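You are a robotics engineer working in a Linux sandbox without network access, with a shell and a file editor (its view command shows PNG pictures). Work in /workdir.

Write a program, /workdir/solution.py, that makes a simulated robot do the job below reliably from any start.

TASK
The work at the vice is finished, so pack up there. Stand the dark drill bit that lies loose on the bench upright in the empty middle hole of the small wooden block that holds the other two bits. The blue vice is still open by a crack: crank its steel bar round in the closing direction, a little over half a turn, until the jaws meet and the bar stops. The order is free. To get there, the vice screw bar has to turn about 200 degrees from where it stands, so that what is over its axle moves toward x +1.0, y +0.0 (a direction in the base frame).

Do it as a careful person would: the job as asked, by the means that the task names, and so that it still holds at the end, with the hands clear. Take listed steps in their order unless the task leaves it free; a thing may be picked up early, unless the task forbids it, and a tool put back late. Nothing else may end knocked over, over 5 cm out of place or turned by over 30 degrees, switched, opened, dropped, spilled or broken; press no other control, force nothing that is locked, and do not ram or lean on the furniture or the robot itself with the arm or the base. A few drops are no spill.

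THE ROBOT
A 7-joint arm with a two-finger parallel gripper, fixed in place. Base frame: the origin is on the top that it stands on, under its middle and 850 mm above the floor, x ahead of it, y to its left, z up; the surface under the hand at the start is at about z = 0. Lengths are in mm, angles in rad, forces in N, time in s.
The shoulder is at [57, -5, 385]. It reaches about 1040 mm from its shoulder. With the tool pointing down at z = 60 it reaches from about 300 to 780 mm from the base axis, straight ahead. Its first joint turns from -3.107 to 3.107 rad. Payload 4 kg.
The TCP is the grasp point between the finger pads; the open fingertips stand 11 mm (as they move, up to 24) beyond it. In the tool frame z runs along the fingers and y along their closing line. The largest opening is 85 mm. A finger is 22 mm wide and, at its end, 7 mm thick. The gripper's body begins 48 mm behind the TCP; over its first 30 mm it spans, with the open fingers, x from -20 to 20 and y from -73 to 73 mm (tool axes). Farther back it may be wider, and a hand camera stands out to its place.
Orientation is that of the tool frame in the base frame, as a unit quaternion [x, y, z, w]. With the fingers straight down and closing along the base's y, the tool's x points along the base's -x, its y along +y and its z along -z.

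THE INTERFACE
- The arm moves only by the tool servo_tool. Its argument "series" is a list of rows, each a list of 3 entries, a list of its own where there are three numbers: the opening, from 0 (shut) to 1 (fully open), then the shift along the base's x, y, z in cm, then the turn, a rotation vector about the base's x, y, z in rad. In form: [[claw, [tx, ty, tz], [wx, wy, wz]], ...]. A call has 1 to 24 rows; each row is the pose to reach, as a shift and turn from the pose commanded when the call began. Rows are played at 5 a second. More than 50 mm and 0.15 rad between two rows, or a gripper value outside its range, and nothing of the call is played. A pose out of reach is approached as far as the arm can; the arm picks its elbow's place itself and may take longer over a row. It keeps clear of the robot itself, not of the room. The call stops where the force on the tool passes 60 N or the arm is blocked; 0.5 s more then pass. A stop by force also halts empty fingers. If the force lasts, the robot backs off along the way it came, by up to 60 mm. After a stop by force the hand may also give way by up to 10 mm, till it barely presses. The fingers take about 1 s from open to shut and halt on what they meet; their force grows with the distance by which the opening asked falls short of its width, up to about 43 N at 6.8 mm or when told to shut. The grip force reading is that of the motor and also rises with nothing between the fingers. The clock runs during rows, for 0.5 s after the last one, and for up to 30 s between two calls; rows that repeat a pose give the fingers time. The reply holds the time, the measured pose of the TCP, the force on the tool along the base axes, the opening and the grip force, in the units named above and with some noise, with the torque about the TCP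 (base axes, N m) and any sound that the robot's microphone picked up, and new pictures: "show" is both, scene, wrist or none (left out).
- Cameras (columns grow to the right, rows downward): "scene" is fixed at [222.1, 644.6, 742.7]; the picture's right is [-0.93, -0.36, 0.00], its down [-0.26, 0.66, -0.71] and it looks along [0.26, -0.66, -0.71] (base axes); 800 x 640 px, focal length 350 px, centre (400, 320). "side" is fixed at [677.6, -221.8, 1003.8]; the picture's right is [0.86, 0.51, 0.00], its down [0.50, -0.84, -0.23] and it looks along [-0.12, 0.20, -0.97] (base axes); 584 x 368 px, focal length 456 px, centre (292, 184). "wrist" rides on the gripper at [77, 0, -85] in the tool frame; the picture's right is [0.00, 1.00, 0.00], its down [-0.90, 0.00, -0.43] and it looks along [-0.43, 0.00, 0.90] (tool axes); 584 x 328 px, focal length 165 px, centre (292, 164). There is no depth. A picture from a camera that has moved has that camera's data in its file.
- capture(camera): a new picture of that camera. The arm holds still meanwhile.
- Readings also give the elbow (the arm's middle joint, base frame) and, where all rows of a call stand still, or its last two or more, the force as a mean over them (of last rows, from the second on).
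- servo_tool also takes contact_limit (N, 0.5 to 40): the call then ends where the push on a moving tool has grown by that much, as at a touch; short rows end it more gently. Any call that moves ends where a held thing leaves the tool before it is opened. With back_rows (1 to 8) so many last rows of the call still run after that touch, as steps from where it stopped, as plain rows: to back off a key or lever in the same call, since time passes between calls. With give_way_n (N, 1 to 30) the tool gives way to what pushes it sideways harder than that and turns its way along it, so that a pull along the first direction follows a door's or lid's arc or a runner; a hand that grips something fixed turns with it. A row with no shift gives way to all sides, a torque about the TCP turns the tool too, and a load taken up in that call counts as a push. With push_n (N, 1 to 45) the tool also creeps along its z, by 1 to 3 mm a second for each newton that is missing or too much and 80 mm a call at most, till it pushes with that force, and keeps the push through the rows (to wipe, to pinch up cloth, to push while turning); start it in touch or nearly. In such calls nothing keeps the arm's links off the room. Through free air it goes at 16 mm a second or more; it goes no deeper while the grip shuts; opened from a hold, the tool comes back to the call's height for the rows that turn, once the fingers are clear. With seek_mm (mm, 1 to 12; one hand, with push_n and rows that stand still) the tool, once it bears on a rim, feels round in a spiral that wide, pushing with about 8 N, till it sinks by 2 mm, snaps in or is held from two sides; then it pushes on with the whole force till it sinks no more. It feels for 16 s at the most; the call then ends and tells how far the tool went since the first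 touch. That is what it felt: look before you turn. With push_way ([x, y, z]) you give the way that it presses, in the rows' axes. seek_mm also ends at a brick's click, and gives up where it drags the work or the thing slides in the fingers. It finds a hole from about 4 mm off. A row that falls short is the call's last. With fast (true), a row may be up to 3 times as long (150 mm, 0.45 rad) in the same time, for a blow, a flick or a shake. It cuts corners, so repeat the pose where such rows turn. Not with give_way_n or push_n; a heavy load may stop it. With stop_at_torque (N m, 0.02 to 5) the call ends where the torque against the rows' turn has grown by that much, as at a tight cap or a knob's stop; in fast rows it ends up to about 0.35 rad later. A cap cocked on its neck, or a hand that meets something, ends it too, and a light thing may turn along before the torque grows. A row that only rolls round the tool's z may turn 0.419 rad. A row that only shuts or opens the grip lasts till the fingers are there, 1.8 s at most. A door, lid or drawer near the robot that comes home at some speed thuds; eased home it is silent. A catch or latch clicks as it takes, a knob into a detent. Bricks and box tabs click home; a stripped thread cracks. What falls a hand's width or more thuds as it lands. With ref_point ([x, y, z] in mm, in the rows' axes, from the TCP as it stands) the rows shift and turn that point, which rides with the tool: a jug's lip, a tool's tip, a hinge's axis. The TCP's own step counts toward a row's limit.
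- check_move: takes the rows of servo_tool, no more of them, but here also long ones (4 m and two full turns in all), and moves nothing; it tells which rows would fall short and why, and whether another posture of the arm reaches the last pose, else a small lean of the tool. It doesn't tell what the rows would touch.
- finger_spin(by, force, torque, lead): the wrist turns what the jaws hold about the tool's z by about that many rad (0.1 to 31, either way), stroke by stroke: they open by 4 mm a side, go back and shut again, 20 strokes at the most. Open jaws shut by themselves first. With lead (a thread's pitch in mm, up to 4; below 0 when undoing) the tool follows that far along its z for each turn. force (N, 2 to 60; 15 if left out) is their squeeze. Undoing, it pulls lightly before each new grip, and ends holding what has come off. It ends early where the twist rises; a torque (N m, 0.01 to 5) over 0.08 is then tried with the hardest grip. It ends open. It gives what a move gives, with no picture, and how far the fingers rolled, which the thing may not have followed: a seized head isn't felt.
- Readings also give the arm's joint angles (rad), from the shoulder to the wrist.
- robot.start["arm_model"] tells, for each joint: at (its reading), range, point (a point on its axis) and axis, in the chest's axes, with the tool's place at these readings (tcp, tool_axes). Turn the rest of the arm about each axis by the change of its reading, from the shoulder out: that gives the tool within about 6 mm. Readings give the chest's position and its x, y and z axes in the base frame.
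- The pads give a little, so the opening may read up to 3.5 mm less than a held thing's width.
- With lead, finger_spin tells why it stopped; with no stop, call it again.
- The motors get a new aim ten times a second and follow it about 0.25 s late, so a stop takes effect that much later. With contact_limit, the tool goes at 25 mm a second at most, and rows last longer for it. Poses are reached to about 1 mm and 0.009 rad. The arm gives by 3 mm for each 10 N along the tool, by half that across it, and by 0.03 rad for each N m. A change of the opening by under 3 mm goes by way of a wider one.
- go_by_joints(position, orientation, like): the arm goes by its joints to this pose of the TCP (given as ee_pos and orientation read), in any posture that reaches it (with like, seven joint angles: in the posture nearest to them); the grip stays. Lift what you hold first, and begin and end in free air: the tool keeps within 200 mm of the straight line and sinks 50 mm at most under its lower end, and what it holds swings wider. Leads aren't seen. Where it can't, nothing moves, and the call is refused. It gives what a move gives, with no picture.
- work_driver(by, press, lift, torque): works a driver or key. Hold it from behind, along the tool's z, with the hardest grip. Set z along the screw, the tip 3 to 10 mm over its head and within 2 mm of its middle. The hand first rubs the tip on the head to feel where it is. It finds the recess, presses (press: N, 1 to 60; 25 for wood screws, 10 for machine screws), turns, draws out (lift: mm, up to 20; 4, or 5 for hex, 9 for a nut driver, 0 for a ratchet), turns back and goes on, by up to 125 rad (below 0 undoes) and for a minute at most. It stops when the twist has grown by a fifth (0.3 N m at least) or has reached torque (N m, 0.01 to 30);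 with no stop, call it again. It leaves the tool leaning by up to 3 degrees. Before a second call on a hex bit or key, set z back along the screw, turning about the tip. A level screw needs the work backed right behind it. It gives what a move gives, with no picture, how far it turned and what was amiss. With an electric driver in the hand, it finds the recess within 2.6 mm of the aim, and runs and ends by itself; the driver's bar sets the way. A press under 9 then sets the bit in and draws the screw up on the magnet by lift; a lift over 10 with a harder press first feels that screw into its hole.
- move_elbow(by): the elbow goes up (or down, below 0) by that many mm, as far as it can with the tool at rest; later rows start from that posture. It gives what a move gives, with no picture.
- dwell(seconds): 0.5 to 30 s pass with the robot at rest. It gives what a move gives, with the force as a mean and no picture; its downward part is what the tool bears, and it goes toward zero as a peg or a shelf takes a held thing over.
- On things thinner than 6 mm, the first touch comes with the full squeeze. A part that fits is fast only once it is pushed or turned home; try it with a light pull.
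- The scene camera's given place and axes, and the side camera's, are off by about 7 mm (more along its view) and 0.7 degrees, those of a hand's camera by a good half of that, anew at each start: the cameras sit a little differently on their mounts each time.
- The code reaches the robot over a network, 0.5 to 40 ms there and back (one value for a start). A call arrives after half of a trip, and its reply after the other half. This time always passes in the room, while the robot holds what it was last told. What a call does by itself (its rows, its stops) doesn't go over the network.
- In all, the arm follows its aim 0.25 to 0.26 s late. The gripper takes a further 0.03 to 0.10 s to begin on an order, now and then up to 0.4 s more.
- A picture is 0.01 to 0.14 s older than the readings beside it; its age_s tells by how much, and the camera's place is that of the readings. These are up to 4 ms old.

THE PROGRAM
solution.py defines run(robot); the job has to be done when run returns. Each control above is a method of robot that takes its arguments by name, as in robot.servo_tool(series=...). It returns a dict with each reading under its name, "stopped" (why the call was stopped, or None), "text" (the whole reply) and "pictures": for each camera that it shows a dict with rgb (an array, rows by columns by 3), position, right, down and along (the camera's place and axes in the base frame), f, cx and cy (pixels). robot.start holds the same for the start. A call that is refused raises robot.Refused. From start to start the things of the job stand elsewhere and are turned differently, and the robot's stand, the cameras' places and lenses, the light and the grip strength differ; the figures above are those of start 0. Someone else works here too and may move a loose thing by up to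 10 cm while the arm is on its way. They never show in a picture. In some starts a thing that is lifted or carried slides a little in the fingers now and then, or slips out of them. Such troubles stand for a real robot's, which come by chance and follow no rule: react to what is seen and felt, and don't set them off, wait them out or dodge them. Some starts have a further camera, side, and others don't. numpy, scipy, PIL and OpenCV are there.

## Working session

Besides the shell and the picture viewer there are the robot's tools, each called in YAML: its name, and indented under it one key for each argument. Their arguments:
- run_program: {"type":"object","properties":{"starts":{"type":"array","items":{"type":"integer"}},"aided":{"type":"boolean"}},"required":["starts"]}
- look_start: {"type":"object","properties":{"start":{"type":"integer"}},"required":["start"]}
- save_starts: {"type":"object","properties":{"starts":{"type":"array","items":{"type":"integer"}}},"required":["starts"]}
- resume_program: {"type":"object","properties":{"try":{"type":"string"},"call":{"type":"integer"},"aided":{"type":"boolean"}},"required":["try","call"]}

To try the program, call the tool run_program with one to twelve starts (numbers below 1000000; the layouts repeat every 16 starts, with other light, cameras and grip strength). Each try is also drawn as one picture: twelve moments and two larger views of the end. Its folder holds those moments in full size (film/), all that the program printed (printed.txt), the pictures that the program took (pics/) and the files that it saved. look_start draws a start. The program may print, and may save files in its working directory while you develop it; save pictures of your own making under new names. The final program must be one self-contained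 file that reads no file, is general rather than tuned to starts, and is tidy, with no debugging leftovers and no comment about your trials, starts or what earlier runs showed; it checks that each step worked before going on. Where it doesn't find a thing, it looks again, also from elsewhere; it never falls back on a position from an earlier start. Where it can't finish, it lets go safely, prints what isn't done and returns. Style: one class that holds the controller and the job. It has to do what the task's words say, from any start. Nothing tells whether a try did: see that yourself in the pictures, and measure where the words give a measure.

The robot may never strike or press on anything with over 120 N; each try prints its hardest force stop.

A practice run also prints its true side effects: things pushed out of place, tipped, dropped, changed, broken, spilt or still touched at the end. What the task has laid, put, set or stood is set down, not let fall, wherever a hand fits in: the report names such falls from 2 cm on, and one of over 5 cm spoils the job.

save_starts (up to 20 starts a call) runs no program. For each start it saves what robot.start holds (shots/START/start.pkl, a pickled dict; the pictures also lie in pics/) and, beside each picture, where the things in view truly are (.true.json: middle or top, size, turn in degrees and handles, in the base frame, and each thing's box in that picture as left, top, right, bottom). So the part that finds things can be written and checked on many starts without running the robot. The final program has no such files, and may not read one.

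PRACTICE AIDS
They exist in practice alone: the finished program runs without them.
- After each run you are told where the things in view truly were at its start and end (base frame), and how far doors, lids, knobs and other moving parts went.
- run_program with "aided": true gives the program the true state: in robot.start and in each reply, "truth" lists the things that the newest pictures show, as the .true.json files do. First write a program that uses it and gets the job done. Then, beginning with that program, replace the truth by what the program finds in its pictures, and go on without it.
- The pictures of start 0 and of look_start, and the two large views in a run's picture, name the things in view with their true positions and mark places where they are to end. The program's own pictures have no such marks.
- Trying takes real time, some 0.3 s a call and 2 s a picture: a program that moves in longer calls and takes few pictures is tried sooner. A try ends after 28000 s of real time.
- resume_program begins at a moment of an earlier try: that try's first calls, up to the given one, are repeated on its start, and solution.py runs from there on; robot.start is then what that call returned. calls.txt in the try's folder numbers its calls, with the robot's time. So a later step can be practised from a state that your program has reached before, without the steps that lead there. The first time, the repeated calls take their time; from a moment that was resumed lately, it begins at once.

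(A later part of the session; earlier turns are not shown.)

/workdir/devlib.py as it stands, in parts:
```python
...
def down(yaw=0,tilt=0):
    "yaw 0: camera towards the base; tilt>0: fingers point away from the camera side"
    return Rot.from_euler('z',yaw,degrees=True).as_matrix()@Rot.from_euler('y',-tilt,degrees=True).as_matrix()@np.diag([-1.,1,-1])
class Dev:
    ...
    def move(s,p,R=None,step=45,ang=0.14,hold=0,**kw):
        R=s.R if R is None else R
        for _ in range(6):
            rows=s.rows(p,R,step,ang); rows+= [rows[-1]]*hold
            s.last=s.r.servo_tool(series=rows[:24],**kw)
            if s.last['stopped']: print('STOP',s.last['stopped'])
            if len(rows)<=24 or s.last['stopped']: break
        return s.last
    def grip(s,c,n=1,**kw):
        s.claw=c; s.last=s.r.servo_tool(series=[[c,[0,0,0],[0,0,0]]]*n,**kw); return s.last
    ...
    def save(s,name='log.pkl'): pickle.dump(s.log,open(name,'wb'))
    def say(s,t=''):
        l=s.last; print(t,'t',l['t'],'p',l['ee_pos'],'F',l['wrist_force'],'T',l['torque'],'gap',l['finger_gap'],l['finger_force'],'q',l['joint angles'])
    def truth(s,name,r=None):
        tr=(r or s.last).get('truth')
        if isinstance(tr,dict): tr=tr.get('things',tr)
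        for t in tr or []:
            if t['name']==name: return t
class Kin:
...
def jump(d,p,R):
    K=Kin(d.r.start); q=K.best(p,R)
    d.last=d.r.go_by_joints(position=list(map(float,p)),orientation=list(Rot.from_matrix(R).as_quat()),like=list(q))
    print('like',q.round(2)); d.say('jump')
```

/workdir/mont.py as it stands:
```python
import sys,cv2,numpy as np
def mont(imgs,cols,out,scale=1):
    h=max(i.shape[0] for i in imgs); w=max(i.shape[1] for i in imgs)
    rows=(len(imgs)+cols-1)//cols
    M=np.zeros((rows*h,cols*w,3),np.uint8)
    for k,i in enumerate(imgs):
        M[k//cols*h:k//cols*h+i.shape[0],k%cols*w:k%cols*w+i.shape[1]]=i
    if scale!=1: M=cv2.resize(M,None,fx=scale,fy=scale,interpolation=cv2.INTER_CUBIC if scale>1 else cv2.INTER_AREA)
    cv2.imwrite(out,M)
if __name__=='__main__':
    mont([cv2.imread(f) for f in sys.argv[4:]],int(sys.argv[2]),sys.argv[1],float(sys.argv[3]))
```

run_program:
  starts: [0]
  aided: true

```text
start 0: the program ran to its end; ended at 167 s after 102 calls; force stops 0; side effects: none; picture: runs/004_start0/film.png
truly, at the start (base frame, mm): medium drill bit middle [651.0, -28.0, 3.0], turned 180.0 degrees; bit block slot top [574.0, -346.0, 7.0], turned 117.0 degrees; vice screw bar middle [830.0, 198.0, 46.0], turned to 200.0 degrees (shut 0.0, open 200.0); timber batten middle [520.0, 50.0, 20.0], turned -178.0 degrees; marked pine block middle [500.0, -140.0, 18.0], turned -176.0 degrees; vice jaw middle [830.0, 124.0, 70.0], slid to 3.3 (shut 0.0, open 80.0); rusty steel plate middle [760.0, -160.0, 6.0], turned 175.0 degrees; thick drill bit middle [555.0, -308.0, 61.0], turned 117.0 degrees; wire wheel middle [700.0, -280.0, 25.0], turned -180.0 degrees
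truly, at the end (base frame, mm): medium drill bit middle [645.0, -140.0, 3.0], turned -175.0 degrees; bit block slot top [574.0, -346.0, 7.0], turned 117.0 degrees; vice screw bar middle [830.0, 198.0, 46.0], turned to 200.0 degrees (shut 0.0, open 200.0); rusty steel plate middle [760.0, -160.0, 6.0], turned 175.0 degrees; timber batten middle [520.0, 50.0, 20.0], turned -178.0 degrees; marked pine block middle [500.0, -140.0, 18.0], turned -176.0 degrees; wire wheel middle [700.0, -280.0, 25.0], turned -180.0 degrees; eye bolt middle [785.0, -265.0, 4.0], turned -75.0 degrees; vice jaw middle [830.0, 124.0, 70.0], slid to 3.3 (shut 0.0, open 80.0); thick drill bit middle [555.0, -308.0, 61.0], turned 117.0 degrees; drill bit block middle [574.0, -346.0, 15.0], turned 117.0 degrees; bolt middle [890.0, -260.0, 9.0], turned -152.0 degrees; coach bolt middle [820.0, -350.0, 12.0], turned -20.0 degrees; cardboard box lid middle [265.0, -248.0, 76.0], turned -175.0 degrees
truly, parts that move: vice screw bar turns from 0 (shut) to 200 (open) degrees: 200 at the start, 200 to 200 on the way, 200 at the end; vice jaw slides from 0 (shut) to 80 (open) mm: 3.3 at the start, 3.3 to 3.3 on the way, 3.3 at the end
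] 5.6 41.1 [0.1, 0.2, -0.6]
   turned [[652.0, -67.0, 140.0], -158.0, 16, [94.0, 186.0]] [652.0, -80.9, 176.5] 5.6 41.1 [-0.5, 0.7, 0.4]
   back [[652.0, -110.0, 150.0], -178.0, 85, [143.0, 158.0]] [651.7, -80.7, 176.3] 5.6 40.8 [0.9, -0.3, 0.1]
STOP stopped in row 7: the force on the tool changed by as much as was asked; the commanded pose now lies on the row's line, as far along as the tool got
tilt 30 off 35 clr -0.3
   find [[651.0, -99.0, 3.0], 180.0, 90, [-1.0, 7.0]] [650.6, -68.7, 95.4] 20.5 0.1 [0.3, -0.2, 1.2]
STOP stopped in row 5: the force on the tool changed by as much as was asked; the commanded pose now lies on the row's line, as far along as the tool got
   shut [[651.0, -99.0, 3.0], 179.0, 90, [-1.0, 7.0]] [651.3, -61.5, 26.6] 5.6 41.0 [0.9, 0.4, 2.6]
   up [[650.0, -104.0, 22.0], 180.0, 90, [18.0, 26.0]] [650.2, -66.5, 45.3] 5.6 41.1 [0.1, -0.3, -0.6]
   wait [[650.0, -104.0, 22.0], 180.0, 90, [18.0, 26.0]] [650.2, -66.5, 45.3] 5.6 41.1 [-1.0, -0.5, -0.1]
   high [[664.0, -94.0, 3.0], 0.0, 90, [-1.0, 7.0]] [651.3, -66.5, 177.5] 0.0 34.7 [0.2, -0.4, 0.3]
   turned [[664.0, -94.0, 3.0], 0.0, 90, [-1.0, 7.0]] [651.8, -66.2, 177.4] 0.0 34.3 [0.0, 0.7, -0.7]
   back [[664.0, -94.0, 3.0], 0.0, 90, [-1.0, 7.0]] [651.4, -66.7, 177.4] 0.0 34.5 [-0.1, -0.3, 0.4]
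STOP stopped in row 7: the force on the tool changed by as much as was asked; the commanded pose now lies on the row's line, as far along as the tool got
tilt 40 off 35 clr -0.3
   find [[660.0, -193.0, 3.0], 1.0, 90, [-1.0, 7.0]] [650.1, -60.8, 96.1] 20.9 0.0 [0.5, 0.2, -0.1]
STOP stopped in row 5: the force on the tool changed by as much as was asked; the commanded pose now lies on the row's line, as far along as the tool got
   shut [[660.0, -193.0, 3.0], 1.0, 90, [-1.0, 7.0]] [659.6, -149.9, 25.7] 5.5 41.2 [0.7, -0.3, -0.4]
   up [[661.0, -198.0, 22.0], 0.0, 90, [18.0, 26.0]] [660.0, -154.9, 44.8] 5.5 41.2 [0.6, 0.4, 0.3]
   wait [[661.0, -198.0, 22.0], 0.0, 90, [18.0, 26.0]] [660.0, -154.9, 44.8] 5.5 41.4 [0.5, 0.6, -0.2]
   high [[645.0, -140.0, 3.0], -175.0, 90, [-1.0, 7.0]] [659.6, -154.0, 176.2] 0.0 34.4 [-0.5, 0.4, -0.1]
   turned [[645.0, -140.0, 3.0], -175.0, 90, [-1.0, 7.0]] [659.8, -154.5, 176.0] 0.0 34.5 [-0.8, -0.4, 0.2]
   back [[645.0, -140.0, 3.0], -175.0, 90, [-1.0, 7.0]] [659.2, -154.5, 176.3] 0.0 34.9 [0.1, 0.9, 0.2]
STOP stopped in row 6: the force on the tool changed by as much as was asked; the commanded pose now lies on the row's line, as far along as the tool got
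```

```bash
cd /workdir; grep -v "^STOP stopped in row .*as much as" $(ls -d runs/* | tail -1)/printed.txt | cut -c1-220
```

```text
like [-0.04  0.85  0.03  1.22 -0.02  1.07 -1.51]
jump t 12.5 p [651.0, -28.4, 202.8] F [0.4, 0.0, -0.7] T [-0.01, 0.04, 0.01] gap 85.4 0.1 q [-0.031, 0.85, 0.042, 1.22, -0.038, 1.075, -1.492]
tilt 0 off 10 clr 0.3
   find [[651.0, -28.0, 3.0], 180.0, 90, [-1.0, 7.0]] [651.0, -28.4, 202.9] 21.8 0.1 [0.0, 0.4, 0.5]
   shut [[651.0, -28.0, 3.0], -180.0, 90, [-1.0, 7.0]] [651.2, -17.8, 24.2] 5.5 41.2 [-0.6, 0.3, 0.8]
   up [[651.0, -32.0, 23.0], -180.0, 90, [18.0, 27.0]] [651.3, -21.9, 43.7] 5.5 41.4 [0.1, -0.6, 0.2]
   wait [[652.0, -32.0, 23.0], -180.0, 90, [19.0, 27.0]] [651.4, -21.8, 43.8] 5.5 41.3 [0.6, -0.5, -0.7]
   high [[650.0, -33.0, 153.0], 180.0, 90, [149.0, 157.0]] [650.6, -23.1, 173.8] 5.5 40.6 [-0.1, 0.1, -0.4]
   turned [[652.0, -6.0, 157.0], -158.0, 19, [111.0, 202.0]] [651.6, -23.5, 174.7] 5.5 40.9 [0.0, 0.4, 0.8]
   back [[651.0, -34.0, 152.0], -180.0, 89, [147.0, 157.0]] [651.3, -23.3, 174.8] 5.5 41.6 [0.2, -0.2, -0.5]
tilt 0 off 35 clr 0.3
   find [[651.0, -100.0, 3.0], 180.0, 90, [-1.0, 7.0]] [650.7, -89.9, 95.3] 20.9 0.0 [0.1, -0.4, -0.3]
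   shut [[652.0, -100.0, 3.0], -180.0, 91, [-1.0, 8.0]] [651.2, -65.5, 24.5] 5.5 41.5 [-0.6, 0.3, 1.1]
   up [[651.0, -105.0, 23.0], 180.0, 91, [19.0, 28.0]] [651.2, -71.0, 44.2] 5.5 41.4 [-1.2, 0.1, -0.7]
   wait [[651.0, -105.0, 24.0], 180.0, 91, [19.0, 28.0]] [651.3, -71.0, 44.4] 5.5 41.4 [-0.2, -0.3, 0.4]
   high [[651.0, -103.0, 152.0], 180.0, 90, [148.0, 156.0]] [651.1, -68.3, 173.4] 5.5 41.3 [-0.4, -0.1, 0.8]
   turned [[652.0, -62.0, 135.0], -160.0, 20, [89.0, 180.0]] [651.6, -69.8, 174.5] 5.5 41.9 [0.3, -0.1, 0.1]
   back [[651.0, -105.0, 153.0], 180.0, 90, [149.0, 157.0]] [650.9, -70.2, 174.5] 5.5 41.0 [-0.4, -0.5, 0.9]
STOP stopped in row 1: the held thing left the tool; the commanded pose is now the measured one
tilt 15 off 35 clr -0.3
   find [[653.0, -106.0, 3.0], 180.0, 90, [-1.0, 7.0]] [651.1, -65.6, 108.5] 20.8 0.0 [0.4, 0.3, -0.4]
   shut [[652.0, -106.0, 3.0], -179.0, 90, [-1.0, 7.0]] [652.0, -75.7, 26.2] 5.6 41.3 [0.1, -1.0, 1.2]
   up [[651.0, -110.0, 22.0], -180.0, 90, [18.0, 27.0]] [651.3, -80.7, 45.7] 5.6 40.7 [0.6, 0.0, 0.6]
   wait [[651.0, -110.0, 22.0], -180.0, 90, [18.0, 27.0]] [651.4, -80.7, 45.8] 5.6 41.2 [-0.2, -0.2, 0.1]
   high [[652.0, -110.0, 152.0], -179.0, 88, [146.0, 157.0]] [651.9, -80.3, 176.4] 5.6 41.1 [0.1, 0.2, -0.6]
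   turned [[652.0, -67.0, 140.0], -158.0, 16, [94.0, 186.0]] [652.0, -80.9, 176.5] 5.6 41.1 [-0.5, 0.7, 0.4]
   back [[652.0, -110.0, 150.0], -178.0, 85, [143.0, 158.0]] [651.7, -80.7, 176.3] 5.6 40.8 [0.9, -0.3, 0.1]
tilt 30 off 35 clr -0.3
   find [[651.0, -99.0, 3.0], 180.0, 90, [-1.0, 7.0]] [650.6, -68.7, 95.4] 20.5 0.1 [0.3, -0.2, 1.2]
   shut [[651.0, -99.0, 3.0], 179.0, 90, [-1.0, 7.0]] [651.3, -61.5, 26.6] 5.6 41.0 [0.9, 0.4, 2.6]
   up [[650.0, -104.0, 22.0], 180.0, 90, [18.0, 26.0]] [650.2, -66.5, 45.3] 5.6 41.1 [0.1, -0.3, -0.6]
   wait [[650.0, -104.0, 22.0], 180.0, 90, [18.0, 26.0]] [650.2, -66.5, 45.3] 5.6 41.1 [-1.0, -0.5, -0.1]
   high [[664.0, -94.0, 3.0], 0.0, 90, [-1.0, 7.0]] [651.3, -66.5, 177.5] 0.0 34.7 [0.2, -0.4, 0.3]
   turned [[664.0, -94.0, 3.0], 0.0, 90, [-1.0, 7.0]] [651.8, -66.2, 177.4] 0.0 34.3 [0.0, 0.7, -0.7]
   back [[664.0, -94.0, 3.0], 0.0, 90, [-1.0, 7.0]] [651.4, -66.7, 177.4] 0.0 34.5 [-0.1, -0.3, 0.4]
tilt 40 off 35 clr -0.3
   find [[660.0, -193.0, 3.0], 1.0, 90, [-1.0, 7.0]] [650.1, -60.8, 96.1] 20.9 0.0 [0.5, 0.2, -0.1]
   shut [[660.0, -193.0, 3.0], 1.0, 90, [-1.0, 7.0]] [659.6, -149.9, 25.7] 5.5 41.2 [0.7, -0.3, -0.4]
   up [[661.0, -198.0, 22.0], 0.0, 90, [18.0, 26.0]] [660.0, -154.9, 44.8] 5.5 41.2 [0.6, 0.4, 0.3]
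   wait [[661.0, -198.0, 22.0], 0.0, 90, [18.0, 26.0]] [660.0, -154.9, 44.8] 5.5 41.4 [0.5, 0.6, -0.2]
   high [[645.0, -140.0, 3.0], -175.0, 90, [-1.0, 7.0]] [659.6, -154.0, 176.2] 0.0 34.4 [-0.5, 0.4, -0.1]
   turned [[645.0, -140.0, 3.0], -175.0, 90, [-1.0, 7.0]] [659.8, -154.5, 176.0] 0.0 34.5 [-0.8, -0.4, 0.2]
   back [[645.0, -140.0, 3.0], -175.0, 90, [-1.0, 7.0]] [659.2, -154.5, 176.3] 0.0 34.9 [0.1, 0.9, 0.2]
```

```bash
cd /workdir; cat > e4.py <<'E'
def Rz(a): return Rot.from_euler('z',a,degrees=True).as_matrix()
def run(robot):
    d=Dev(robot); K=Kin(robot.start)
    def bit(tag,n=1):
        d.last=robot.servo_tool(series=[[d.claw,[0,0,0],[0,0,0]]]*n,show='wrist'); d.log.append((tag,d.last))
        t=d.truth('medium drill bit')
        if t: print('  ',tag,d.last['t'],[t[k] for k in('centre','yaw','tilt')],'tool',(d.R.T@(t['centre']-d.p)).round(1),d.last['ee_pos'],d.last['finger_gap'],d.last['finger_force'],d.last['wrist_force'])
        return t
    b=np.array(d.truth('medium drill bit')['centre'])
    R=down(90,0)
    jump(d,b+[-50,-50,250],R)
    d.grip(0.25)
    b=np.array(bit('find')['centre']); pine=d.truth('marked pine block'); slot=d.truth('bit block slot')
    off=24
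    p=b+[0,off,21]
    d.move(p+[0,0,40],R); d.move(p+[0,0,5],R)
    d.move(p+[0,0,-4],R,contact_limit=3,step=2)
    d.grip(0,2); bit('shut')
    d.move(d.p+[0,-8,12],R,step=8); d.move(d.p+[0,0,35],R,step=12); bit('up')
    a=pine['yaw']+180; n=Rz(a)@[0,1,0]; u=Rz(a)@[1,0,0]
    edge=np.array(pine['centre'])*[1,1,0]+45*n+60*u+[0,0,35]
    R=down(90+a,0)
    p=edge+n*(38-47+off)+[0,0,3+21]
    d.move(p+[0,0,10],R,step=15); bit('over')
    d.move(p+[0,0,0.5],R,step=3); bit('rest')
    d.grip(0.13,2); bit('open')
    TH=50
    R2=down(90+a,-TH); g=edge+n*24+[0,0,3]
    d.move(d.p+n*6,R,step=10)
    d.move(g-R2@[0,0,11],R2,ang=0.1); bit('tilted')
    d.grip(0,2); bit('shut2')
    end=d.R.T@(edge+n*(38-94)+[0,0,3]-d.p); ax=d.R.T@n
    d.move(d.p+[0,0,40],R2,step=15); bit('up2')
    d.move(d.p+[0,0,90],down(90+a,40)); bit('upright')
    slot=d.truth('bit block slot') or slot
    h=np.array(slot['top'])*[1,1,0]+[0,0,30]
    # heading: nearest normal of the block to -y
    hd=(slot['yaw']+90+180)%180-180; hd=hd+np.clip(-90-hd,-30,30); yaw=hd+360
    print('heading',hd)
    for y in np.linspace(90+a,yaw,3)[1:]:
        R3=down(y,40); d.move(d.p,R3)
    bit('yawed'); d.say()
    d.move(h+[0,0,100]-R3@end,R3); bit('above')
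    slot=d.truth('bit block slot') or slot; h=np.array(slot['top'])*[1,1,0]+[0,0,30]
    d.move(h+[0,0,5]-R3@end,R3); bit('hover')
    for k in range(4):
        e=h+[0,0,5]-(d.p+d.R@end); print('err',e.round(2),np.degrees(Rot.from_matrix(R3@d.R.T).as_rotvec()).round(2))
        d.last=robot.servo_tool(series=[[0,list(e/10),[0,0,0]]])
    bit('hover2')
    r=d.move(d.p+[0,0,-27],d.R,contact_limit=4,step=3); print((d.p+d.R@end-h).round(1))
    bit('in',3)
    d.grip(0.2,2); bit('released')
    d.move(d.p-d.R[:,2]*60); bit('back')
    d.save()
E
cat devlib.py e4.py > solution.py
```

```text
(no output)
```

run_program:
  starts: [0]
  aided: true

```text
start 0: the program ran to its end; ended at 64 s after 44 calls; force stops 0; side effects: none; picture: runs/005_start0/film.png
truly, at the start (base frame, mm): medium drill bit middle [651.0, -28.0, 3.0], turned 180.0 degrees; bit block slot top [574.0, -346.0, 7.0], turned 117.0 degrees; vice screw bar middle [830.0, 198.0, 46.0], turned to 200.0 degrees (shut 0.0, open 200.0); timber batten middle [520.0, 50.0, 20.0], turned -178.0 degrees; marked pine block middle [500.0, -140.0, 18.0], turned -176.0 degrees; vice jaw middle [830.0, 124.0, 70.0], slid to 3.3 (shut 0.0, open 80.0); rusty steel plate middle [760.0, -160.0, 6.0], turned 175.0 degrees; thick drill bit middle [555.0, -308.0, 61.0], turned 117.0 degrees; wire wheel middle [700.0, -280.0, 25.0], turned -180.0 degrees
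truly, at the end (base frame, mm): medium drill bit middle [607.0, -49.0, 3.0], turned -173.0 degrees; bit block slot top [574.0, -346.0, 7.0], turned 117.0 degrees; vice screw bar middle [830.0, 198.0, 46.0], turned to 200.0 degrees (shut 0.0, open 200.0); thick drill bit middle [555.0, -309.0, 61.0], turned 117.0 degrees; thin drill bit middle [593.0, -384.0, 49.0], turned 117.0 degrees; drill bit block middle [574.0, -346.0, 15.0], turned 117.0 degrees; wire wheel middle [700.0, -280.0, 25.0], turned -180.0 degrees; marked pine block middle [500.0, -140.0, 18.0], turned -176.0 degrees; eye bolt middle [785.0, -265.0, 4.0], turned -75.0 degrees; coach bolt middle [820.0, -350.0, 12.0], turned -20.0 degrees; rusty steel plate middle [760.0, -160.0, 6.0], turned 175.0 degrees; white rag middle [486.0, -551.0, 22.0], its own corners [[598.0, -547.0, 3.0], [503.0, -629.0, 4.0], [364.0, -618.0, 3.0], [451.0, -438.0, 3.0]], 31% lying open; bolt middle [890.0, -260.0, 9.0], turned -152.0 degrees; cardboard box lid middle [265.0, -248.0, 76.0], turned -175.0 degrees; timber batten middle [520.0, 50.0, 20.0], turned -178.0 degrees; polystyrene block middle [552.0, -704.0, 67.0], turned -157.0 degrees
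truly, parts that move: vice screw bar turns from 0 (shut) to 200 (open) degrees: 200 at the start, 200 to 200 on the way, 200 at the end; vice jaw slides from 0 (shut) to 80 (open) mm: 3.3 at the start, 3.3 to 3.3 on the way, 3.3 at the end
e tool changed by as much as was asked; the commanded pose now lies on the row's line, as far along as the tool got
   shut 20.3 [[650.0, -28.0, 3.0], -180.0, 90] tool [23.8  0.6 21.2] [650.5, -4.3, 24.3] 6.0 41.5 [0.1, 0.1, 0.4]
   up 23.1 [[650.0, -36.0, 49.0], -180.0, 90] tool [23.9  0.2 21. ] [650.3, -12.1, 70.0] 5.4 41.2 [0.3, -0.4, -1.1]
STOP stopped in row 8: the held thing left the tool; the commanded pose is now the measured one
   over 26.2 [[607.0, -49.0, 3.0], -173.0, 90] tool [-22.1 -47.5  66.9] [561.0, -74.4, 69.8] 0.1 34.1 [0.1, -0.3, -0.8]
   rest 28.3 [[607.0, -49.0, 3.0], -173.0, 90] tool [-23.  -52.7  57. ] [555.9, -75.6, 59.9] 0.1 34.3 [-0.1, 0.1, 0.4]
   open 30.1 [[607.0, -49.0, 3.0], -173.0, 90] tool [-23.  -52.7  57. ] [555.9, -75.6, 59.9] 10.7 0.1 [0.6, 0.4, 0.3]
   tilted 34.1 [[607.0, -49.0, 3.0], -173.0, 90] tool [-35.  -52.8  22. ] [555.0, -58.4, 44.3] 10.7 0.0 [0.0, -0.4, 0.5]
   shut2 36.0 [[607.0, -49.0, 3.0], -173.0, 90] tool [-35.2 -52.7  21.7] [555.0, -58.3, 44.2] 0.1 34.6 [0.1, -0.8, 0.0]
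   up2 37.9 [[607.0, -49.0, 3.0], -173.0, 90] tool [-65.7 -52.8  48.6] [554.7, -58.2, 84.5] 0.1 34.7 [0.3, 0.4, -0.2]
   upright 41.5 [[607.0, -49.0, 3.0], -173.0, 90] tool [105.7 -52.8 135.4] [554.8, -58.5, 174.7] 0.1 34.8 [0.2, 0.2, -0.1]
heading -123.0
   yawed 47.1 [[607.0, -49.0, 3.0], -173.0, 90] tool [137.8  38.7 108.2] [554.9, -57.7, 174.5] 0.1 33.8 [0.5, 1.1, -0.1]
 t 47.1 p [554.9, -57.7, 174.5] F [0.5, 1.1, -0.1] T [0.02, 0.04, -0.01] gap 0.1 33.8 q [0.059, 1.054, -0.255, 1.175, 0.674, 1.539, 0.51]
   above 51.3 [[607.0, -49.0, 3.0], -173.0, 90] tool [ 337.3 -133.2   -1.9] [575.7, -339.2, 218.2] 0.1 34.1 [-0.5, -0.6, 0.2]
   hover 53.2 [[607.0, -49.0, 3.0], -173.0, 90] tool [ 277.8 -134.7  -74.1] [578.3, -340.9, 124.5] 0.1 34.0 [-0.1, 0.1, 0.9]
err [-1.3   0.92 -0.87] [-0.03  0.18 -0.11]
err [0.1  0.42 0.23] [-0.03  0.18 -0.11]
err [-0.1   0.42  0.13] [-0.03  0.18 -0.11]
err [ 0.4  -0.58  0.03] [-0.03  0.18 -0.11]
   hover2 56.9 [[607.0, -49.0, 3.0], -173.0, 90] tool [ 276.8 -134.   -74.7] [577.9, -340.2, 123.5] 0.1 34.3 [-0.5, 0.8, 0.0]
[  0.7  -0.4 -22.3]
   in 60.3 [[607.0, -49.0, 3.0], -173.0, 90] tool [ 259.8 -134.   -95.3] [577.9, -340.4, 96.8] 0.1 34.0 [-0.5, 0.4, -0.3]
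   released 62.4 [[607.0, -49.0, 3.0], -173.0, 90] tool [ 259.8 -134.   -95.3] [577.9, -340.4, 96.7] 16.8 0.1 [0.3, -0.4, -0.1]
   back 64.1 [[607.0, -49.0, 3.0], -173.0, 90] tool [ 258.8 -133.1  -35.7] [598.2, -307.1, 141.9] 16.8 0.1 [0.2, -0.3, -0.5]
```

```bash
cd /workdir; R=$(ls -d runs/* | tail -1); head -12 $R/printed.txt | cut -c1-200; python3 mont.py v/a.png 3 1 $(ls $R/pics/*wrist.png | sed -n '3p;6p;8p;9p;11p;13p;15,16p;18p')
```

```text
like [-0.1   0.69  0.08  1.37 -0.06  1.09 -1.38]
jump t 12.1 p [601.4, -78.0, 252.6] F [0.4, 0.0, -0.7] T [-0.01, 0.04, 0.01] gap 85.4 0.1 q [-0.087, 0.695, 0.106, 1.361, -0.079, 1.093, -1.361]
   find 14.4 [[651.0, -28.0, 3.0], 180.0, 90] tool [-49.5 -50.9 250.1] [601.3, -78.0, 253.2] 21.8 0.0 [0.1, -0.1, -0.6]
STOP stopped in row 5: the force on the tool changed by as much as was asked; the commanded pose now lies on the row's line, as far along as the tool got
   shut 20.3 [[650.0, -28.0, 3.0], -180.0, 90] tool [23.8  0.6 21.2] [650.5, -4.3, 24.3] 6.0 41.5 [0.1, 0.1, 0.4]
   up 23.1 [[650.0, -36.0, 49.0], -180.0, 90] tool [23.9  0.2 21. ] [650.3, -12.1, 70.0] 5.4 41.2 [0.3, -0.4, -1.1]
STOP stopped in row 8: the held thing left the tool; the commanded pose is now the measured one
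   over 26.2 [[607.0, -49.0, 3.0], -173.0, 90] tool [-22.1 -47.5  66.9] [561.0, -74.4, 69.8] 0.1 34.1 [0.1, -0.3, -0.8]
   rest 28.3 [[607.0, -49.0, 3.0], -173.0, 90] tool [-23.  -52.7  57. ] [555.9, -75.6, 59.9] 0.1 34.3 [-0.1, 0.1, 0.4]
   open 30.1 [[607.0, -49.0, 3.0], -173.0, 90] tool [-23.  -52.7  57. ] [555.9, -75.6, 59.9] 10.7 0.1 [0.6, 0.4, 0.3]
   tilted 34.1 [[607.0, -49.0, 3.0], -173.0, 90] tool [-35.  -52.8  22. ] [555.0, -58.4, 44.3] 10.7 0.0 [0.0, -0.4, 0.5]
   shut2 36.0 [[607.0, -49.0, 3.0], -173.0, 90] tool [-35.2 -52.7  21.7] [555.0, -58.3, 44.2] 0.1 34.6 [0.1, -0.8, 0.0]
```

View /workdir/v/a.png

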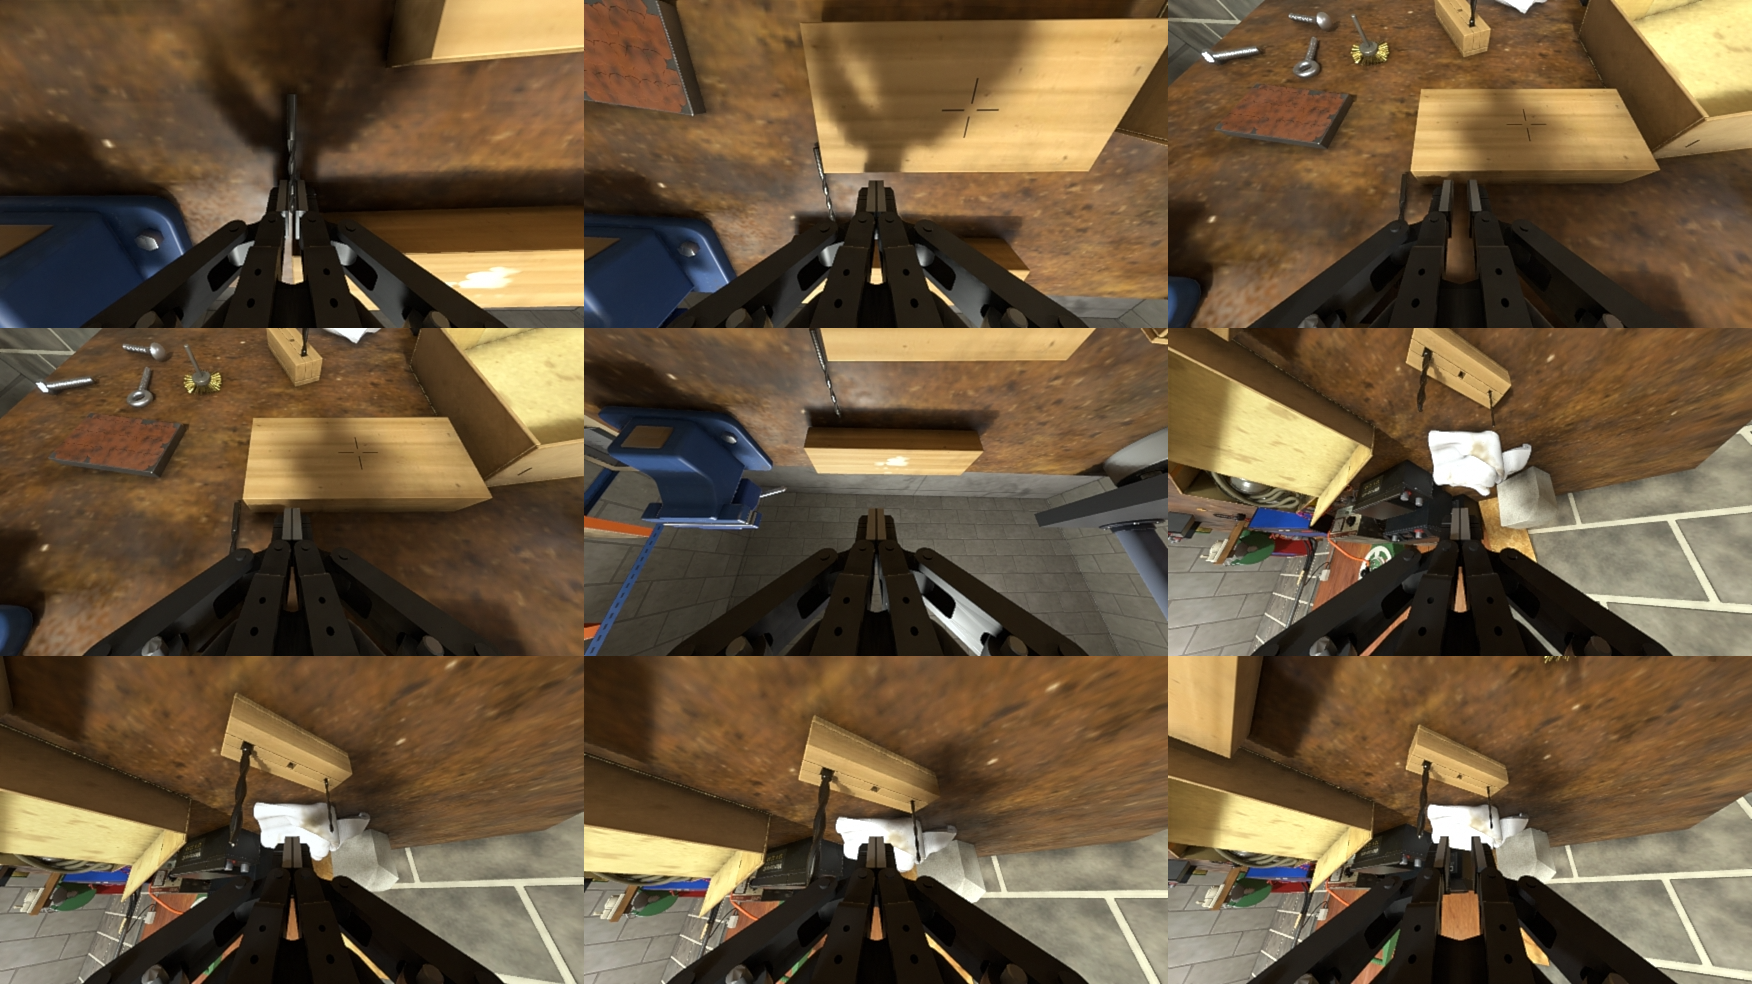

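```bash
cd /workdir; python3 - <<'E'
s=open('e4.py').read()
s=s.replace("bit('over')\n","bit('over')\n    if d.last['finger_gap']<3: return\n")
s=s.replace("    d.save()","    d.save(); print('.'*2500)")
open('e4.py','w').write(s)
s=open('devlib.py').read()
s=s.replace("print('STOP',s.last['stopped'])","print('STOP',s.last['stopped'][:60])")
open('devlib.py','w').write(s)
E
sed -i "s/; print('.'\*2500)//" e4.py; cat devlib.py e4.py > solution.py
```

```text
(no output)
```

run_program:
  starts: [2,3,5,14]
  aided: true

```text
start 2: the program ran to its end; ended at 18 s after 13 calls; force stops 0; side effects: none; picture: runs/006_start2/film.png
truly, at the start (base frame, mm): medium drill bit middle [651.0, -28.0, 3.0], turned 180.0 degrees; bit block slot top [689.0, -494.0, 7.0], turned 8.0 degrees; vice screw bar middle [830.0, 198.0, 46.0], turned to 200.0 degrees (shut 0.0, open 200.0); timber batten middle [520.0, 50.0, 20.0], turned -178.0 degrees; marked pine block middle [500.0, -140.0, 18.0], turned -176.0 degrees; rusty steel plate middle [760.0, -160.0, 6.0], turned 175.0 degrees; wire wheel middle [700.0, -280.0, 25.0], turned 180.0 degrees; vice jaw middle [830.0, 123.0, 70.0], slid to 3.3 (shut 0.0, open 80.0); eye bolt middle [785.0, -265.0, 4.0], turned -75.0 degrees; cardboard box lid middle [265.0, -248.0, 76.0], turned -175.0 degrees
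truly, at the end (base frame, mm): medium drill bit middle [617.0, -64.0, 3.0], turned -179.0 degrees; bit block slot top [689.0, -494.0, 7.0], turned 8.0 degrees; vice screw bar middle [830.0, 198.0, 46.0], turned to 200.0 degrees (shut 0.0, open 200.0); marked pine block middle [500.0, -140.0, 18.0], turned -176.0 degrees; timber batten middle [520.0, 50.0, 20.0], turned -178.0 degrees; rusty steel plate middle [760.0, -160.0, 6.0], turned 175.0 degrees; wire wheel middle [700.0, -280.0, 25.0], turned 180.0 degrees; eye bolt middle [785.0, -265.0, 4.0], turned -75.0 degrees; vice jaw middle [830.0, 123.0, 70.0], slid to 3.3 (shut 0.0, open 80.0); cardboard box lid middle [265.0, -248.0, 76.0], turned -175.0 degrees; coach bolt middle [820.0, -350.0, 12.0], turned -20.0 degrees; bolt middle [890.0, -260.0, 9.0], turned -152.0 degrees; drill bit block middle [689.0, -494.0, 15.0], turned 8.0 degrees
truly, parts that move: vice screw bar turns from 0 (shut) to 200 (open) degrees: 200 at the start, 200 to 200 on the way, 200 at the end; vice jaw slides from 0 (shut) to 80 (open) mm: 3.3 at the start, 3.3 to 3.3 on the way, 3.3 at the end
like [-0.1   0.69  0.08  1.37 -0.06  1.09 -1.38]
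jump t 4.3 p [600.4, -77.9, 252.6] F [-0.7, -0.5, -0.7] T [0.04, -0.01, -0.02] gap 85.2 0.0 q [-0.091, 0.693, 0.096, 1.365, -0.068, 1.091, -1.375]
   find 6.8 [[651.0, -28.0, 3.0], 180.0, 90] tool [-50.2 -51.3 249.6] [600.3, -78.1, 252.7] 21.7 0.1 [0.0, -0.2, 0.5]
STOP stopped in row 5: the force on the tool changed by as much a
   shut 12.6 [[652.0, -28.0, 3.0], 180.0, 90] tool [23.3 -0.2 21.3] [651.7, -4.7, 24.3] 5.4 33.4 [-0.6, -0.2, -0.3]
   up 15.3 [[651.0, -35.0, 49.0], 180.0, 90] tool [22.8  0.2 20.9] [651.4, -12.2, 69.9] 5.4 33.5 [-0.7, -0.2, -0.1]
STOP stopped in row 8: the held thing left the tool; the commande
   over 18.2 [[617.0, -64.0, 3.0], -179.0, 90] tool [ -0.5 -47.   67. ] [570.2, -67.7, 70.1] 0.0 27.9 [0.1, -1.2, -1.0]

start 3: the program ran to its end; ended at 26 s after 13 calls; force stops 0; side effects: none; picture: runs/006_start3/film.png
truly, at the start (base frame, mm): medium drill bit middle [601.0, -28.0, 3.0], turned 180.0 degrees; bit block slot top [467.0, -305.0, 7.0], turned -14.0 degrees; vice screw bar middle [780.0, 198.0, 46.0], turned to 200.0 degrees (shut 0.0, open 200.0); timber batten middle [470.0, 50.0, 20.0], turned -178.0 degrees; vice jaw middle [780.0, 123.0, 70.0], slid to 3.3 (shut 0.0, open 80.0); marked pine block middle [450.0, -140.0, 18.0], turned -176.0 degrees; rusty steel plate middle [710.0, -160.0, 6.0], turned 175.0 degrees
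truly, at the end (base frame, mm): medium drill bit middle [600.0, -37.0, 3.0], turned 178.0 degrees; bit block slot top [467.0, -305.0, 7.0], turned -14.0 degrees; vice screw bar middle [780.0, 198.0, 46.0], turned to 200.0 degrees (shut 0.0, open 200.0); marked pine block middle [450.0, -140.0, 18.0], turned -176.0 degrees; timber batten middle [470.0, 50.0, 20.0], turned -178.0 degrees; rusty steel plate middle [710.0, -160.0, 6.0], turned 175.0 degrees; thin drill bit middle [426.0, -295.0, 49.0], turned -14.0 degrees; drill bit block middle [467.0, -305.0, 15.0], turned -14.0 degrees; thick drill bit middle [508.0, -315.0, 61.0], turned -14.0 degrees; wire wheel middle [650.0, -280.0, 25.0], turned 180.0 degrees; eye bolt middle [735.0, -265.0, 4.0], turned -75.0 degrees; cardboard box lid middle [215.0, -248.0, 76.0], turned -175.0 degrees; vice jaw middle [780.0, 123.0, 70.0], slid to 3.3 (shut 0.0, open 80.0); coach bolt middle [770.0, -350.0, 12.0], turned -20.0 degrees; bolt middle [840.0, -260.0, 9.0], turned -152.0 degrees
truly, parts that move: vice screw bar turns from 0 (shut) to 200 (open) degrees: 200 at the start, 200 to 200 on the way, 200 at the end; vice jaw slides from 0 (shut) to 80 (open) mm: 3.3 at the start, 3.3 to 3.3 on the way, 3.3 at the end
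like [-0.1   0.59  0.09  1.56 -0.06  0.99 -1.36]
jump t 11.6 p [550.8, -78.3, 253.3] F [0.9, -0.1, -0.4] T [0.01, -0.01, 0.01] gap 85.4 0.0 q [-0.082, 0.592, 0.122, 1.559, -0.079, 1.0, -1.34]
   find 13.9 [[601.0, -28.0, 3.0], 180.0, 90] tool [-50.5 -51.4 249.9] [550.8, -78.3, 253.2] 20.9 0.1 [0.7, 0.4, -0.3]
STOP stopped in row 6: the force on the tool changed by as much a
   shut 20.2 [[602.0, -28.0, 3.0], -180.0, 90] tool [24.5 -0.1 21.3] [601.8, -3.5, 24.3] 6.1 25.6 [0.5, -0.4, 0.1]
   up 23.1 [[600.0, -37.0, 3.0], 178.0, 90] tool [25.3  1.1 67.7] [601.0, -11.8, 70.7] 0.2 21.9 [-1.3, -0.3, 0.1]
   over 25.9 [[600.0, -37.0, 3.0], 178.0, 90] tool [-31.9 -96.8  66.8] [505.5, -75.9, 69.3] 0.2 21.6 [0.2, 0.1, 0.6]

start 5: the program ran to its end; ended at 55 s after 44 calls; force stops 0; side effects: none; picture: runs/006_start5/film.png
truly, at the start (base frame, mm): medium drill bit middle [651.0, -28.0, 3.0], turned 180.0 degrees; bit block slot top [618.0, -313.0, 7.0], turned -115.0 degrees; vice screw bar middle [830.0, 198.0, 46.0], turned to 200.0 degrees (shut 0.0, open 200.0); marked pine block middle [500.0, -140.0, 18.0], turned -176.0 degrees; thick drill bit middle [600.0, -351.0, 61.0], turned -115.0 degrees; cardboard box lid middle [265.0, -248.0, 76.0], turned -175.0 degrees; drill bit block middle [618.0, -313.0, 15.0], turned -115.0 degrees; wire wheel middle [700.0, -280.0, 25.0], turned 180.0 degrees; timber batten middle [520.0, 50.0, 20.0], turned -178.0 degrees; rusty steel plate middle [760.0, -160.0, 6.0], turned 175.0 degrees
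truly, at the end (base frame, mm): medium drill bit middle [617.0, -312.0, 55.0], turned 12.0 degrees; bit block slot top [617.0, -313.0, 7.0], turned -115.0 degrees; vice screw bar middle [830.0, 198.0, 46.0], turned to 200.0 degrees (shut 0.0, open 200.0); thin drill bit middle [635.0, -274.0, 49.0], turned -115.0 degrees; thick drill bit middle [600.0, -351.0, 61.0], turned -115.0 degrees; drill bit block middle [617.0, -313.0, 15.0], turned -115.0 degrees; wire wheel middle [700.0, -280.0, 25.0], turned 180.0 degrees; marked pine block middle [500.0, -140.0, 18.0], turned -176.0 degrees; eye bolt middle [785.0, -265.0, 4.0], turned -75.0 degrees; rusty steel plate middle [760.0, -160.0, 6.0], turned 175.0 degrees; coach bolt middle [820.0, -350.0, 12.0], turned -20.0 degrees; white rag middle [486.0, -551.0, 22.0], its own corners [[598.0, -547.0, 3.0], [503.0, -629.0, 4.0], [364.0, -619.0, 3.0], [451.0, -438.0, 3.0]], 31% lying open; cardboard box lid middle [265.0, -248.0, 76.0], turned -175.0 degrees; bolt middle [890.0, -260.0, 9.0], turned -152.0 degrees; timber batten middle [520.0, 50.0, 20.0], turned -178.0 degrees; sealed battery middle [247.0, -492.0, 48.0], turned -179.0 degrees
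truly, parts that move: vice screw bar turns from 0 (shut) to 200 (open) degrees: 200 at the start, 200 to 200 on the way, 200 at the end; vice jaw slides from 0 (shut) to 80 (open) mm: 3.3 at the start, 3.3 to 3.3 on the way, 3.3 at the end
 [0.03, 0.06, 0.04] gap 85.3 0.0 q [-0.086, 0.691, 0.105, 1.365, -0.073, 1.091, -1.372]
   find 6.4 [[651.0, -28.0, 3.0], 180.0, 90] tool [-49.9 -50.3 249.8] [601.0, -77.5, 252.9] 21.8 0.0 [-0.4, 0.2, -0.2]
STOP stopped in row 5: the force on the tool changed by as much a
   shut 12.3 [[650.0, -28.0, 3.0], -180.0, 90] tool [23.9  0.2 21.3] [649.9, -4.2, 24.4] 5.7 27.8 [0.6, 0.8, 2.2]
   up 15.0 [[650.0, -37.0, 48.0], -180.0, 90] tool [23.3  0.2 20.7] [650.2, -13.6, 68.6] 5.7 27.9 [0.1, 0.2, 0.2]
   over 17.9 [[556.0, -98.0, 49.0], -176.0, 90] tool [23.5 -0.2 21.4] [554.3, -74.7, 70.5] 5.7 28.2 [0.1, 1.0, -0.6]
   rest 19.9 [[559.0, -100.0, 39.0], -176.0, 90] tool [24.3 -0.6 21.4] [556.6, -75.9, 60.5] 5.7 27.9 [0.2, 0.2, -0.5]
   open 21.8 [[557.0, -100.0, 38.0], -176.0, 90] tool [23.7  1.2 22.7] [556.6, -76.3, 60.8] 10.9 0.0 [0.0, 0.8, 0.3]
   tilted 25.5 [[557.0, -100.0, 38.0], -176.0, 90] tool [20.3  0.9 36.4] [555.0, -59.1, 46.1] 10.9 0.2 [0.1, 0.1, 0.8]
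   shut2 27.6 [[558.0, -100.0, 38.0], -175.0, 91] tool [20.4 -0.1 36.5] [555.0, -59.1, 46.1] 5.5 27.3 [-0.7, -0.3, 0.4]
   up2 29.4 [[558.0, -98.0, 78.0], -175.0, 92] tool [20.9  0.5 36. ] [555.5, -57.0, 84.9] 5.5 27.4 [0.0, -0.1, 0.3]
   upright 33.0 [[555.0, -50.0, 134.0], 161.0, 1] tool [20.6 -0.4 36.9] [555.2, -58.1, 175.5] 5.5 27.3 [0.4, -0.6, 0.6]
heading -55.0
   yawed 40.4 [[560.0, -65.0, 133.0], 12.0, 1] tool [20.5  0.4 36.7] [555.1, -58.5, 174.3] 5.5 27.4 [-1.1, 0.5, -0.6]
 t 40.4 p [555.1, -58.5, 174.3] F [-1.1, 0.5, -0.6] T [0.01, -0.03, 0.0] gap 5.5 27.4 q [0.054, 0.75, -0.307, 2.023, 1.504, 0.864, 0.593]
   above 42.8 [[616.0, -311.0, 178.0], 13.0, 2] tool [20.4 -0.4 36.6] [611.8, -304.4, 219.2] 5.5 27.6 [0.1, -0.2, 0.8]
   hover 44.8 [[616.0, -318.0, 81.0], 13.0, 1] tool [20.3 -0.6 36.2] [612.0, -311.3, 121.8] 5.5 27.5 [0.2, -0.5, 0.2]
err [1.08 4.19 1.11] [ 0.06  0.02 -0.12]
err [-0.34 -0.86  0.4 ] [ 0.16 -0.03 -0.08]
err [-1.32 -0.01 -0.09] [ 0.06  0.02 -0.12]
err [ 0.66 -0.56  1.3 ] [ 0.16 -0.03 -0.08]
   hover2 48.4 [[618.0, -314.0, 82.0], 13.0, 1] tool [20.2 -0.1 36.2] [613.6, -307.4, 122.7] 5.5 27.7 [0.0, -0.2, -0.4]
[  0.4   0.7 -19.1]
   in 51.8 [[618.0, -313.0, 58.0], 13.0, 1] tool [20.6 -0.1 36.5] [613.7, -306.5, 99.2] 5.5 27.4 [-1.0, -1.4, 0.6]
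   released 53.7 [[617.0, -312.0, 55.0], 12.0, 0] tool [23.6 -0.3 37.9] [613.7, -306.5, 99.2] 16.8 0.1 [0.0, -0.6, 0.7]
   back 55.3 [[617.0, -312.0, 55.0], 12.0, 0] tool [22.9 -0.4 97.2] [591.9, -274.6, 144.1] 16.8 0.0 [-0.4, 0.6, 0.2]

start 14: the program ran to its end; ended at 55 s after 44 calls; force stops 0; side effects: none; picture: runs/006_start14/film.png
truly, at the start (base frame, mm): medium drill bit middle [601.0, -28.0, 3.0], turned 180.0 degrees; bit block slot top [475.0, -353.0, 7.0], turned 155.0 degrees; vice screw bar middle [780.0, 198.0, 46.0], turned to 200.0 degrees (shut 0.0, open 200.0); thick drill bit middle [437.0, -335.0, 61.0], turned 155.0 degrees; marked pine block middle [450.0, -140.0, 18.0], turned -176.0 degrees; thin drill bit middle [513.0, -371.0, 49.0], turned 155.0 degrees; drill bit block middle [475.0, -353.0, 15.0], turned 155.0 degrees; wire wheel middle [650.0, -280.0, 25.0], turned -180.0 degrees; rusty steel plate middle [710.0, -160.0, 6.0], turned 175.0 degrees; eye bolt middle [735.0, -265.0, 4.0], turned -75.0 degrees; cardboard box lid middle [215.0, -248.0, 76.0], turned -175.0 degrees; timber batten middle [470.0, 50.0, 20.0], turned -178.0 degrees; coach bolt middle [770.0, -350.0, 12.0], turned -20.0 degrees; white rag middle [436.0, -551.0, 22.0], its own corners [[548.0, -547.0, 3.0], [453.0, -629.0, 4.0], [314.0, -618.0, 3.0], [401.0, -438.0, 3.0]], 31% lying open; bolt middle [840.0, -260.0, 9.0], turned -152.0 degrees
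truly, at the end (base frame, mm): medium drill bit middle [475.0, -353.0, 55.0], turned 21.0 degrees; bit block slot top [475.0, -353.0, 7.0], turned 155.0 degrees; vice screw bar middle [780.0, 198.0, 46.0], turned to 200.0 degrees (shut 0.0, open 200.0); thick drill bit middle [437.0, -336.0, 61.0], turned 155.0 degrees; thin drill bit middle [514.0, -371.0, 49.0], turned 155.0 degrees; drill bit block middle [475.0, -353.0, 15.0], turned 155.0 degrees; marked pine block middle [450.0, -140.0, 18.0], turned -176.0 degrees; wire wheel middle [650.0, -280.0, 25.0], turned -180.0 degrees; cardboard box lid middle [215.0, -248.0, 76.0], turned -175.0 degrees; white rag middle [436.0, -551.0, 22.0], its own corners [[548.0, -547.0, 3.0], [453.0, -629.0, 4.0], [314.0, -618.0, 3.0], [401.0, -438.0, 3.0]], 31% lying open; eye bolt middle [735.0, -265.0, 4.0], turned -75.0 degrees; rusty steel plate middle [710.0, -160.0, 6.0], turned 175.0 degrees; coach bolt middle [770.0, -350.0, 12.0], turned -20.0 degrees; sealed battery middle [197.0, -492.0, 48.0], turned -179.0 degrees; timber batten middle [470.0, 50.0, 20.0], turned -178.0 degrees; bolt middle [840.0, -260.0, 9.0], turned -152.0 degrees
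truly, parts that move: vice screw bar turns from 0 (shut) to 200 (open) degrees: 200 at the start, 200 to 200 on the way, 200 at the end; vice jaw slides from 0 (shut) to 80 (open) mm: 3.3 at the start, 3.3 to 3.3 on the way, 3.3 at the end
1, 0.03, -0.01] gap 85.2 0.0 q [-0.077, 0.59, 0.131, 1.559, -0.084, 1.002, -1.337]
   find 6.1 [[601.0, -28.0, 3.0], 180.0, 90] tool [-49.9 -51.2 250. ] [550.6, -78.0, 253.1] 21.5 0.1 [0.2, -0.2, 0.2]
STOP stopped in row 5: the force on the tool changed by as much a
   shut 12.0 [[600.0, -28.0, 3.0], -180.0, 90] tool [24.6 -0.1 21.5] [599.8, -3.5, 24.6] 5.9 41.4 [1.1, 0.4, 0.2]
   up 14.8 [[599.0, -36.0, 51.0], 179.0, 90] tool [24.6  0.3 21.1] [599.5, -11.4, 72.1] 5.9 42.0 [0.7, 0.5, -0.8]
   over 17.7 [[508.0, -101.0, 48.0], -176.0, 90] tool [24.7 -0.3 21.1] [505.9, -76.4, 69.1] 5.9 41.6 [0.2, -0.2, 0.1]
   rest 19.8 [[507.0, -100.0, 38.0], -176.0, 90] tool [24.4  0.3 21.5] [505.4, -75.6, 59.5] 5.9 41.2 [-0.4, 0.4, -0.7]
   open 21.6 [[508.0, -100.0, 38.0], -176.0, 90] tool [24.5 -0.8 20.7] [505.3, -75.6, 58.7] 10.7 0.1 [0.0, -0.5, -0.4]
   tilted 25.4 [[508.0, -100.0, 38.0], -176.0, 90] tool [20.1 -0.8 37.6] [504.3, -58.4, 46.6] 10.7 0.0 [0.1, 0.6, -0.8]
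   shut2 27.5 [[507.0, -100.0, 38.0], -176.0, 91] tool [20.1  0.2 37.5] [504.3, -58.4, 46.6] 5.5 41.2 [0.1, -0.4, 0.5]
   up2 29.3 [[507.0, -101.0, 78.0], -176.0, 90] tool [20.3 -0.6 37.7] [503.5, -59.2, 86.8] 5.5 40.9 [-0.3, 0.2, -0.3]
   upright 33.1 [[503.0, -49.0, 134.0], -155.0, 0] tool [20.3  0.  38.2] [503.7, -58.0, 176.3] 5.5 41.2 [-0.3, -0.2, -1.4]
heading -90.0
   yawed 39.4 [[504.0, -67.0, 135.0], 21.0, 0] tool [20.2 -0.2 37.6] [504.3, -58.2, 176.8] 5.5 41.4 [1.0, -0.8, -1.0]
 t 39.4 p [504.3, -58.2, 176.8] F [1.0, -0.8, -1.0] T [0.0, 0.0, -0.02] gap 5.5 41.4 q [0.063, 0.84, -0.375, 1.773, 1.028, 1.192, 0.485]
   above 42.1 [[474.0, -354.0, 178.0], 21.0, 0] tool [19.9  0.4 38.1] [473.7, -344.7, 220.0] 5.5 41.0 [-0.3, 0.9, 0.0]
   hover 44.1 [[477.0, -352.0, 79.0], 21.0, 0] tool [20.8 -0.1 38.2] [477.0, -343.2, 121.6] 5.5 41.1 [-0.6, 0.0, 0.3]
err [-2.07 -0.52  1.94] [0.2  0.21 0.1 ]
err [-0.66 -0.48 -0.24] [ 0.1   0.26 -0.01]
err [0.57 1.07 0.06] [ 0.13  0.23 -0.08]
err [ 0.27 -0.93  0.36] [ 0.13  0.23 -0.08]
   hover2 47.7 [[475.0, -353.0, 81.0], 21.0, 0] tool [20.5  0.  38.3] [474.8, -344.0, 123.5] 5.5 41.0 [0.6, -0.4, -0.2]
[ -0.1  -0.3 -21.5]
   in 51.2 [[475.0, -353.0, 55.0], 21.0, 0] tool [20.3 -0.  37.8] [474.9, -344.1, 97.0] 5.5 41.4 [0.4, -0.5, 1.8]
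   released 53.1 [[475.0, -353.0, 55.0], 21.0, 0] tool [19.6  0.1 37.2] [474.8, -344.0, 96.1] 16.7 0.0 [-0.5, -1.1, -0.1]
   back 54.7 [[475.0, -353.0, 55.0], 21.0, 0] tool [19.7 -0.2 97.3] [474.9, -305.3, 142.1] 16.7 0.1 [0.8, -0.3, 0.2]
```

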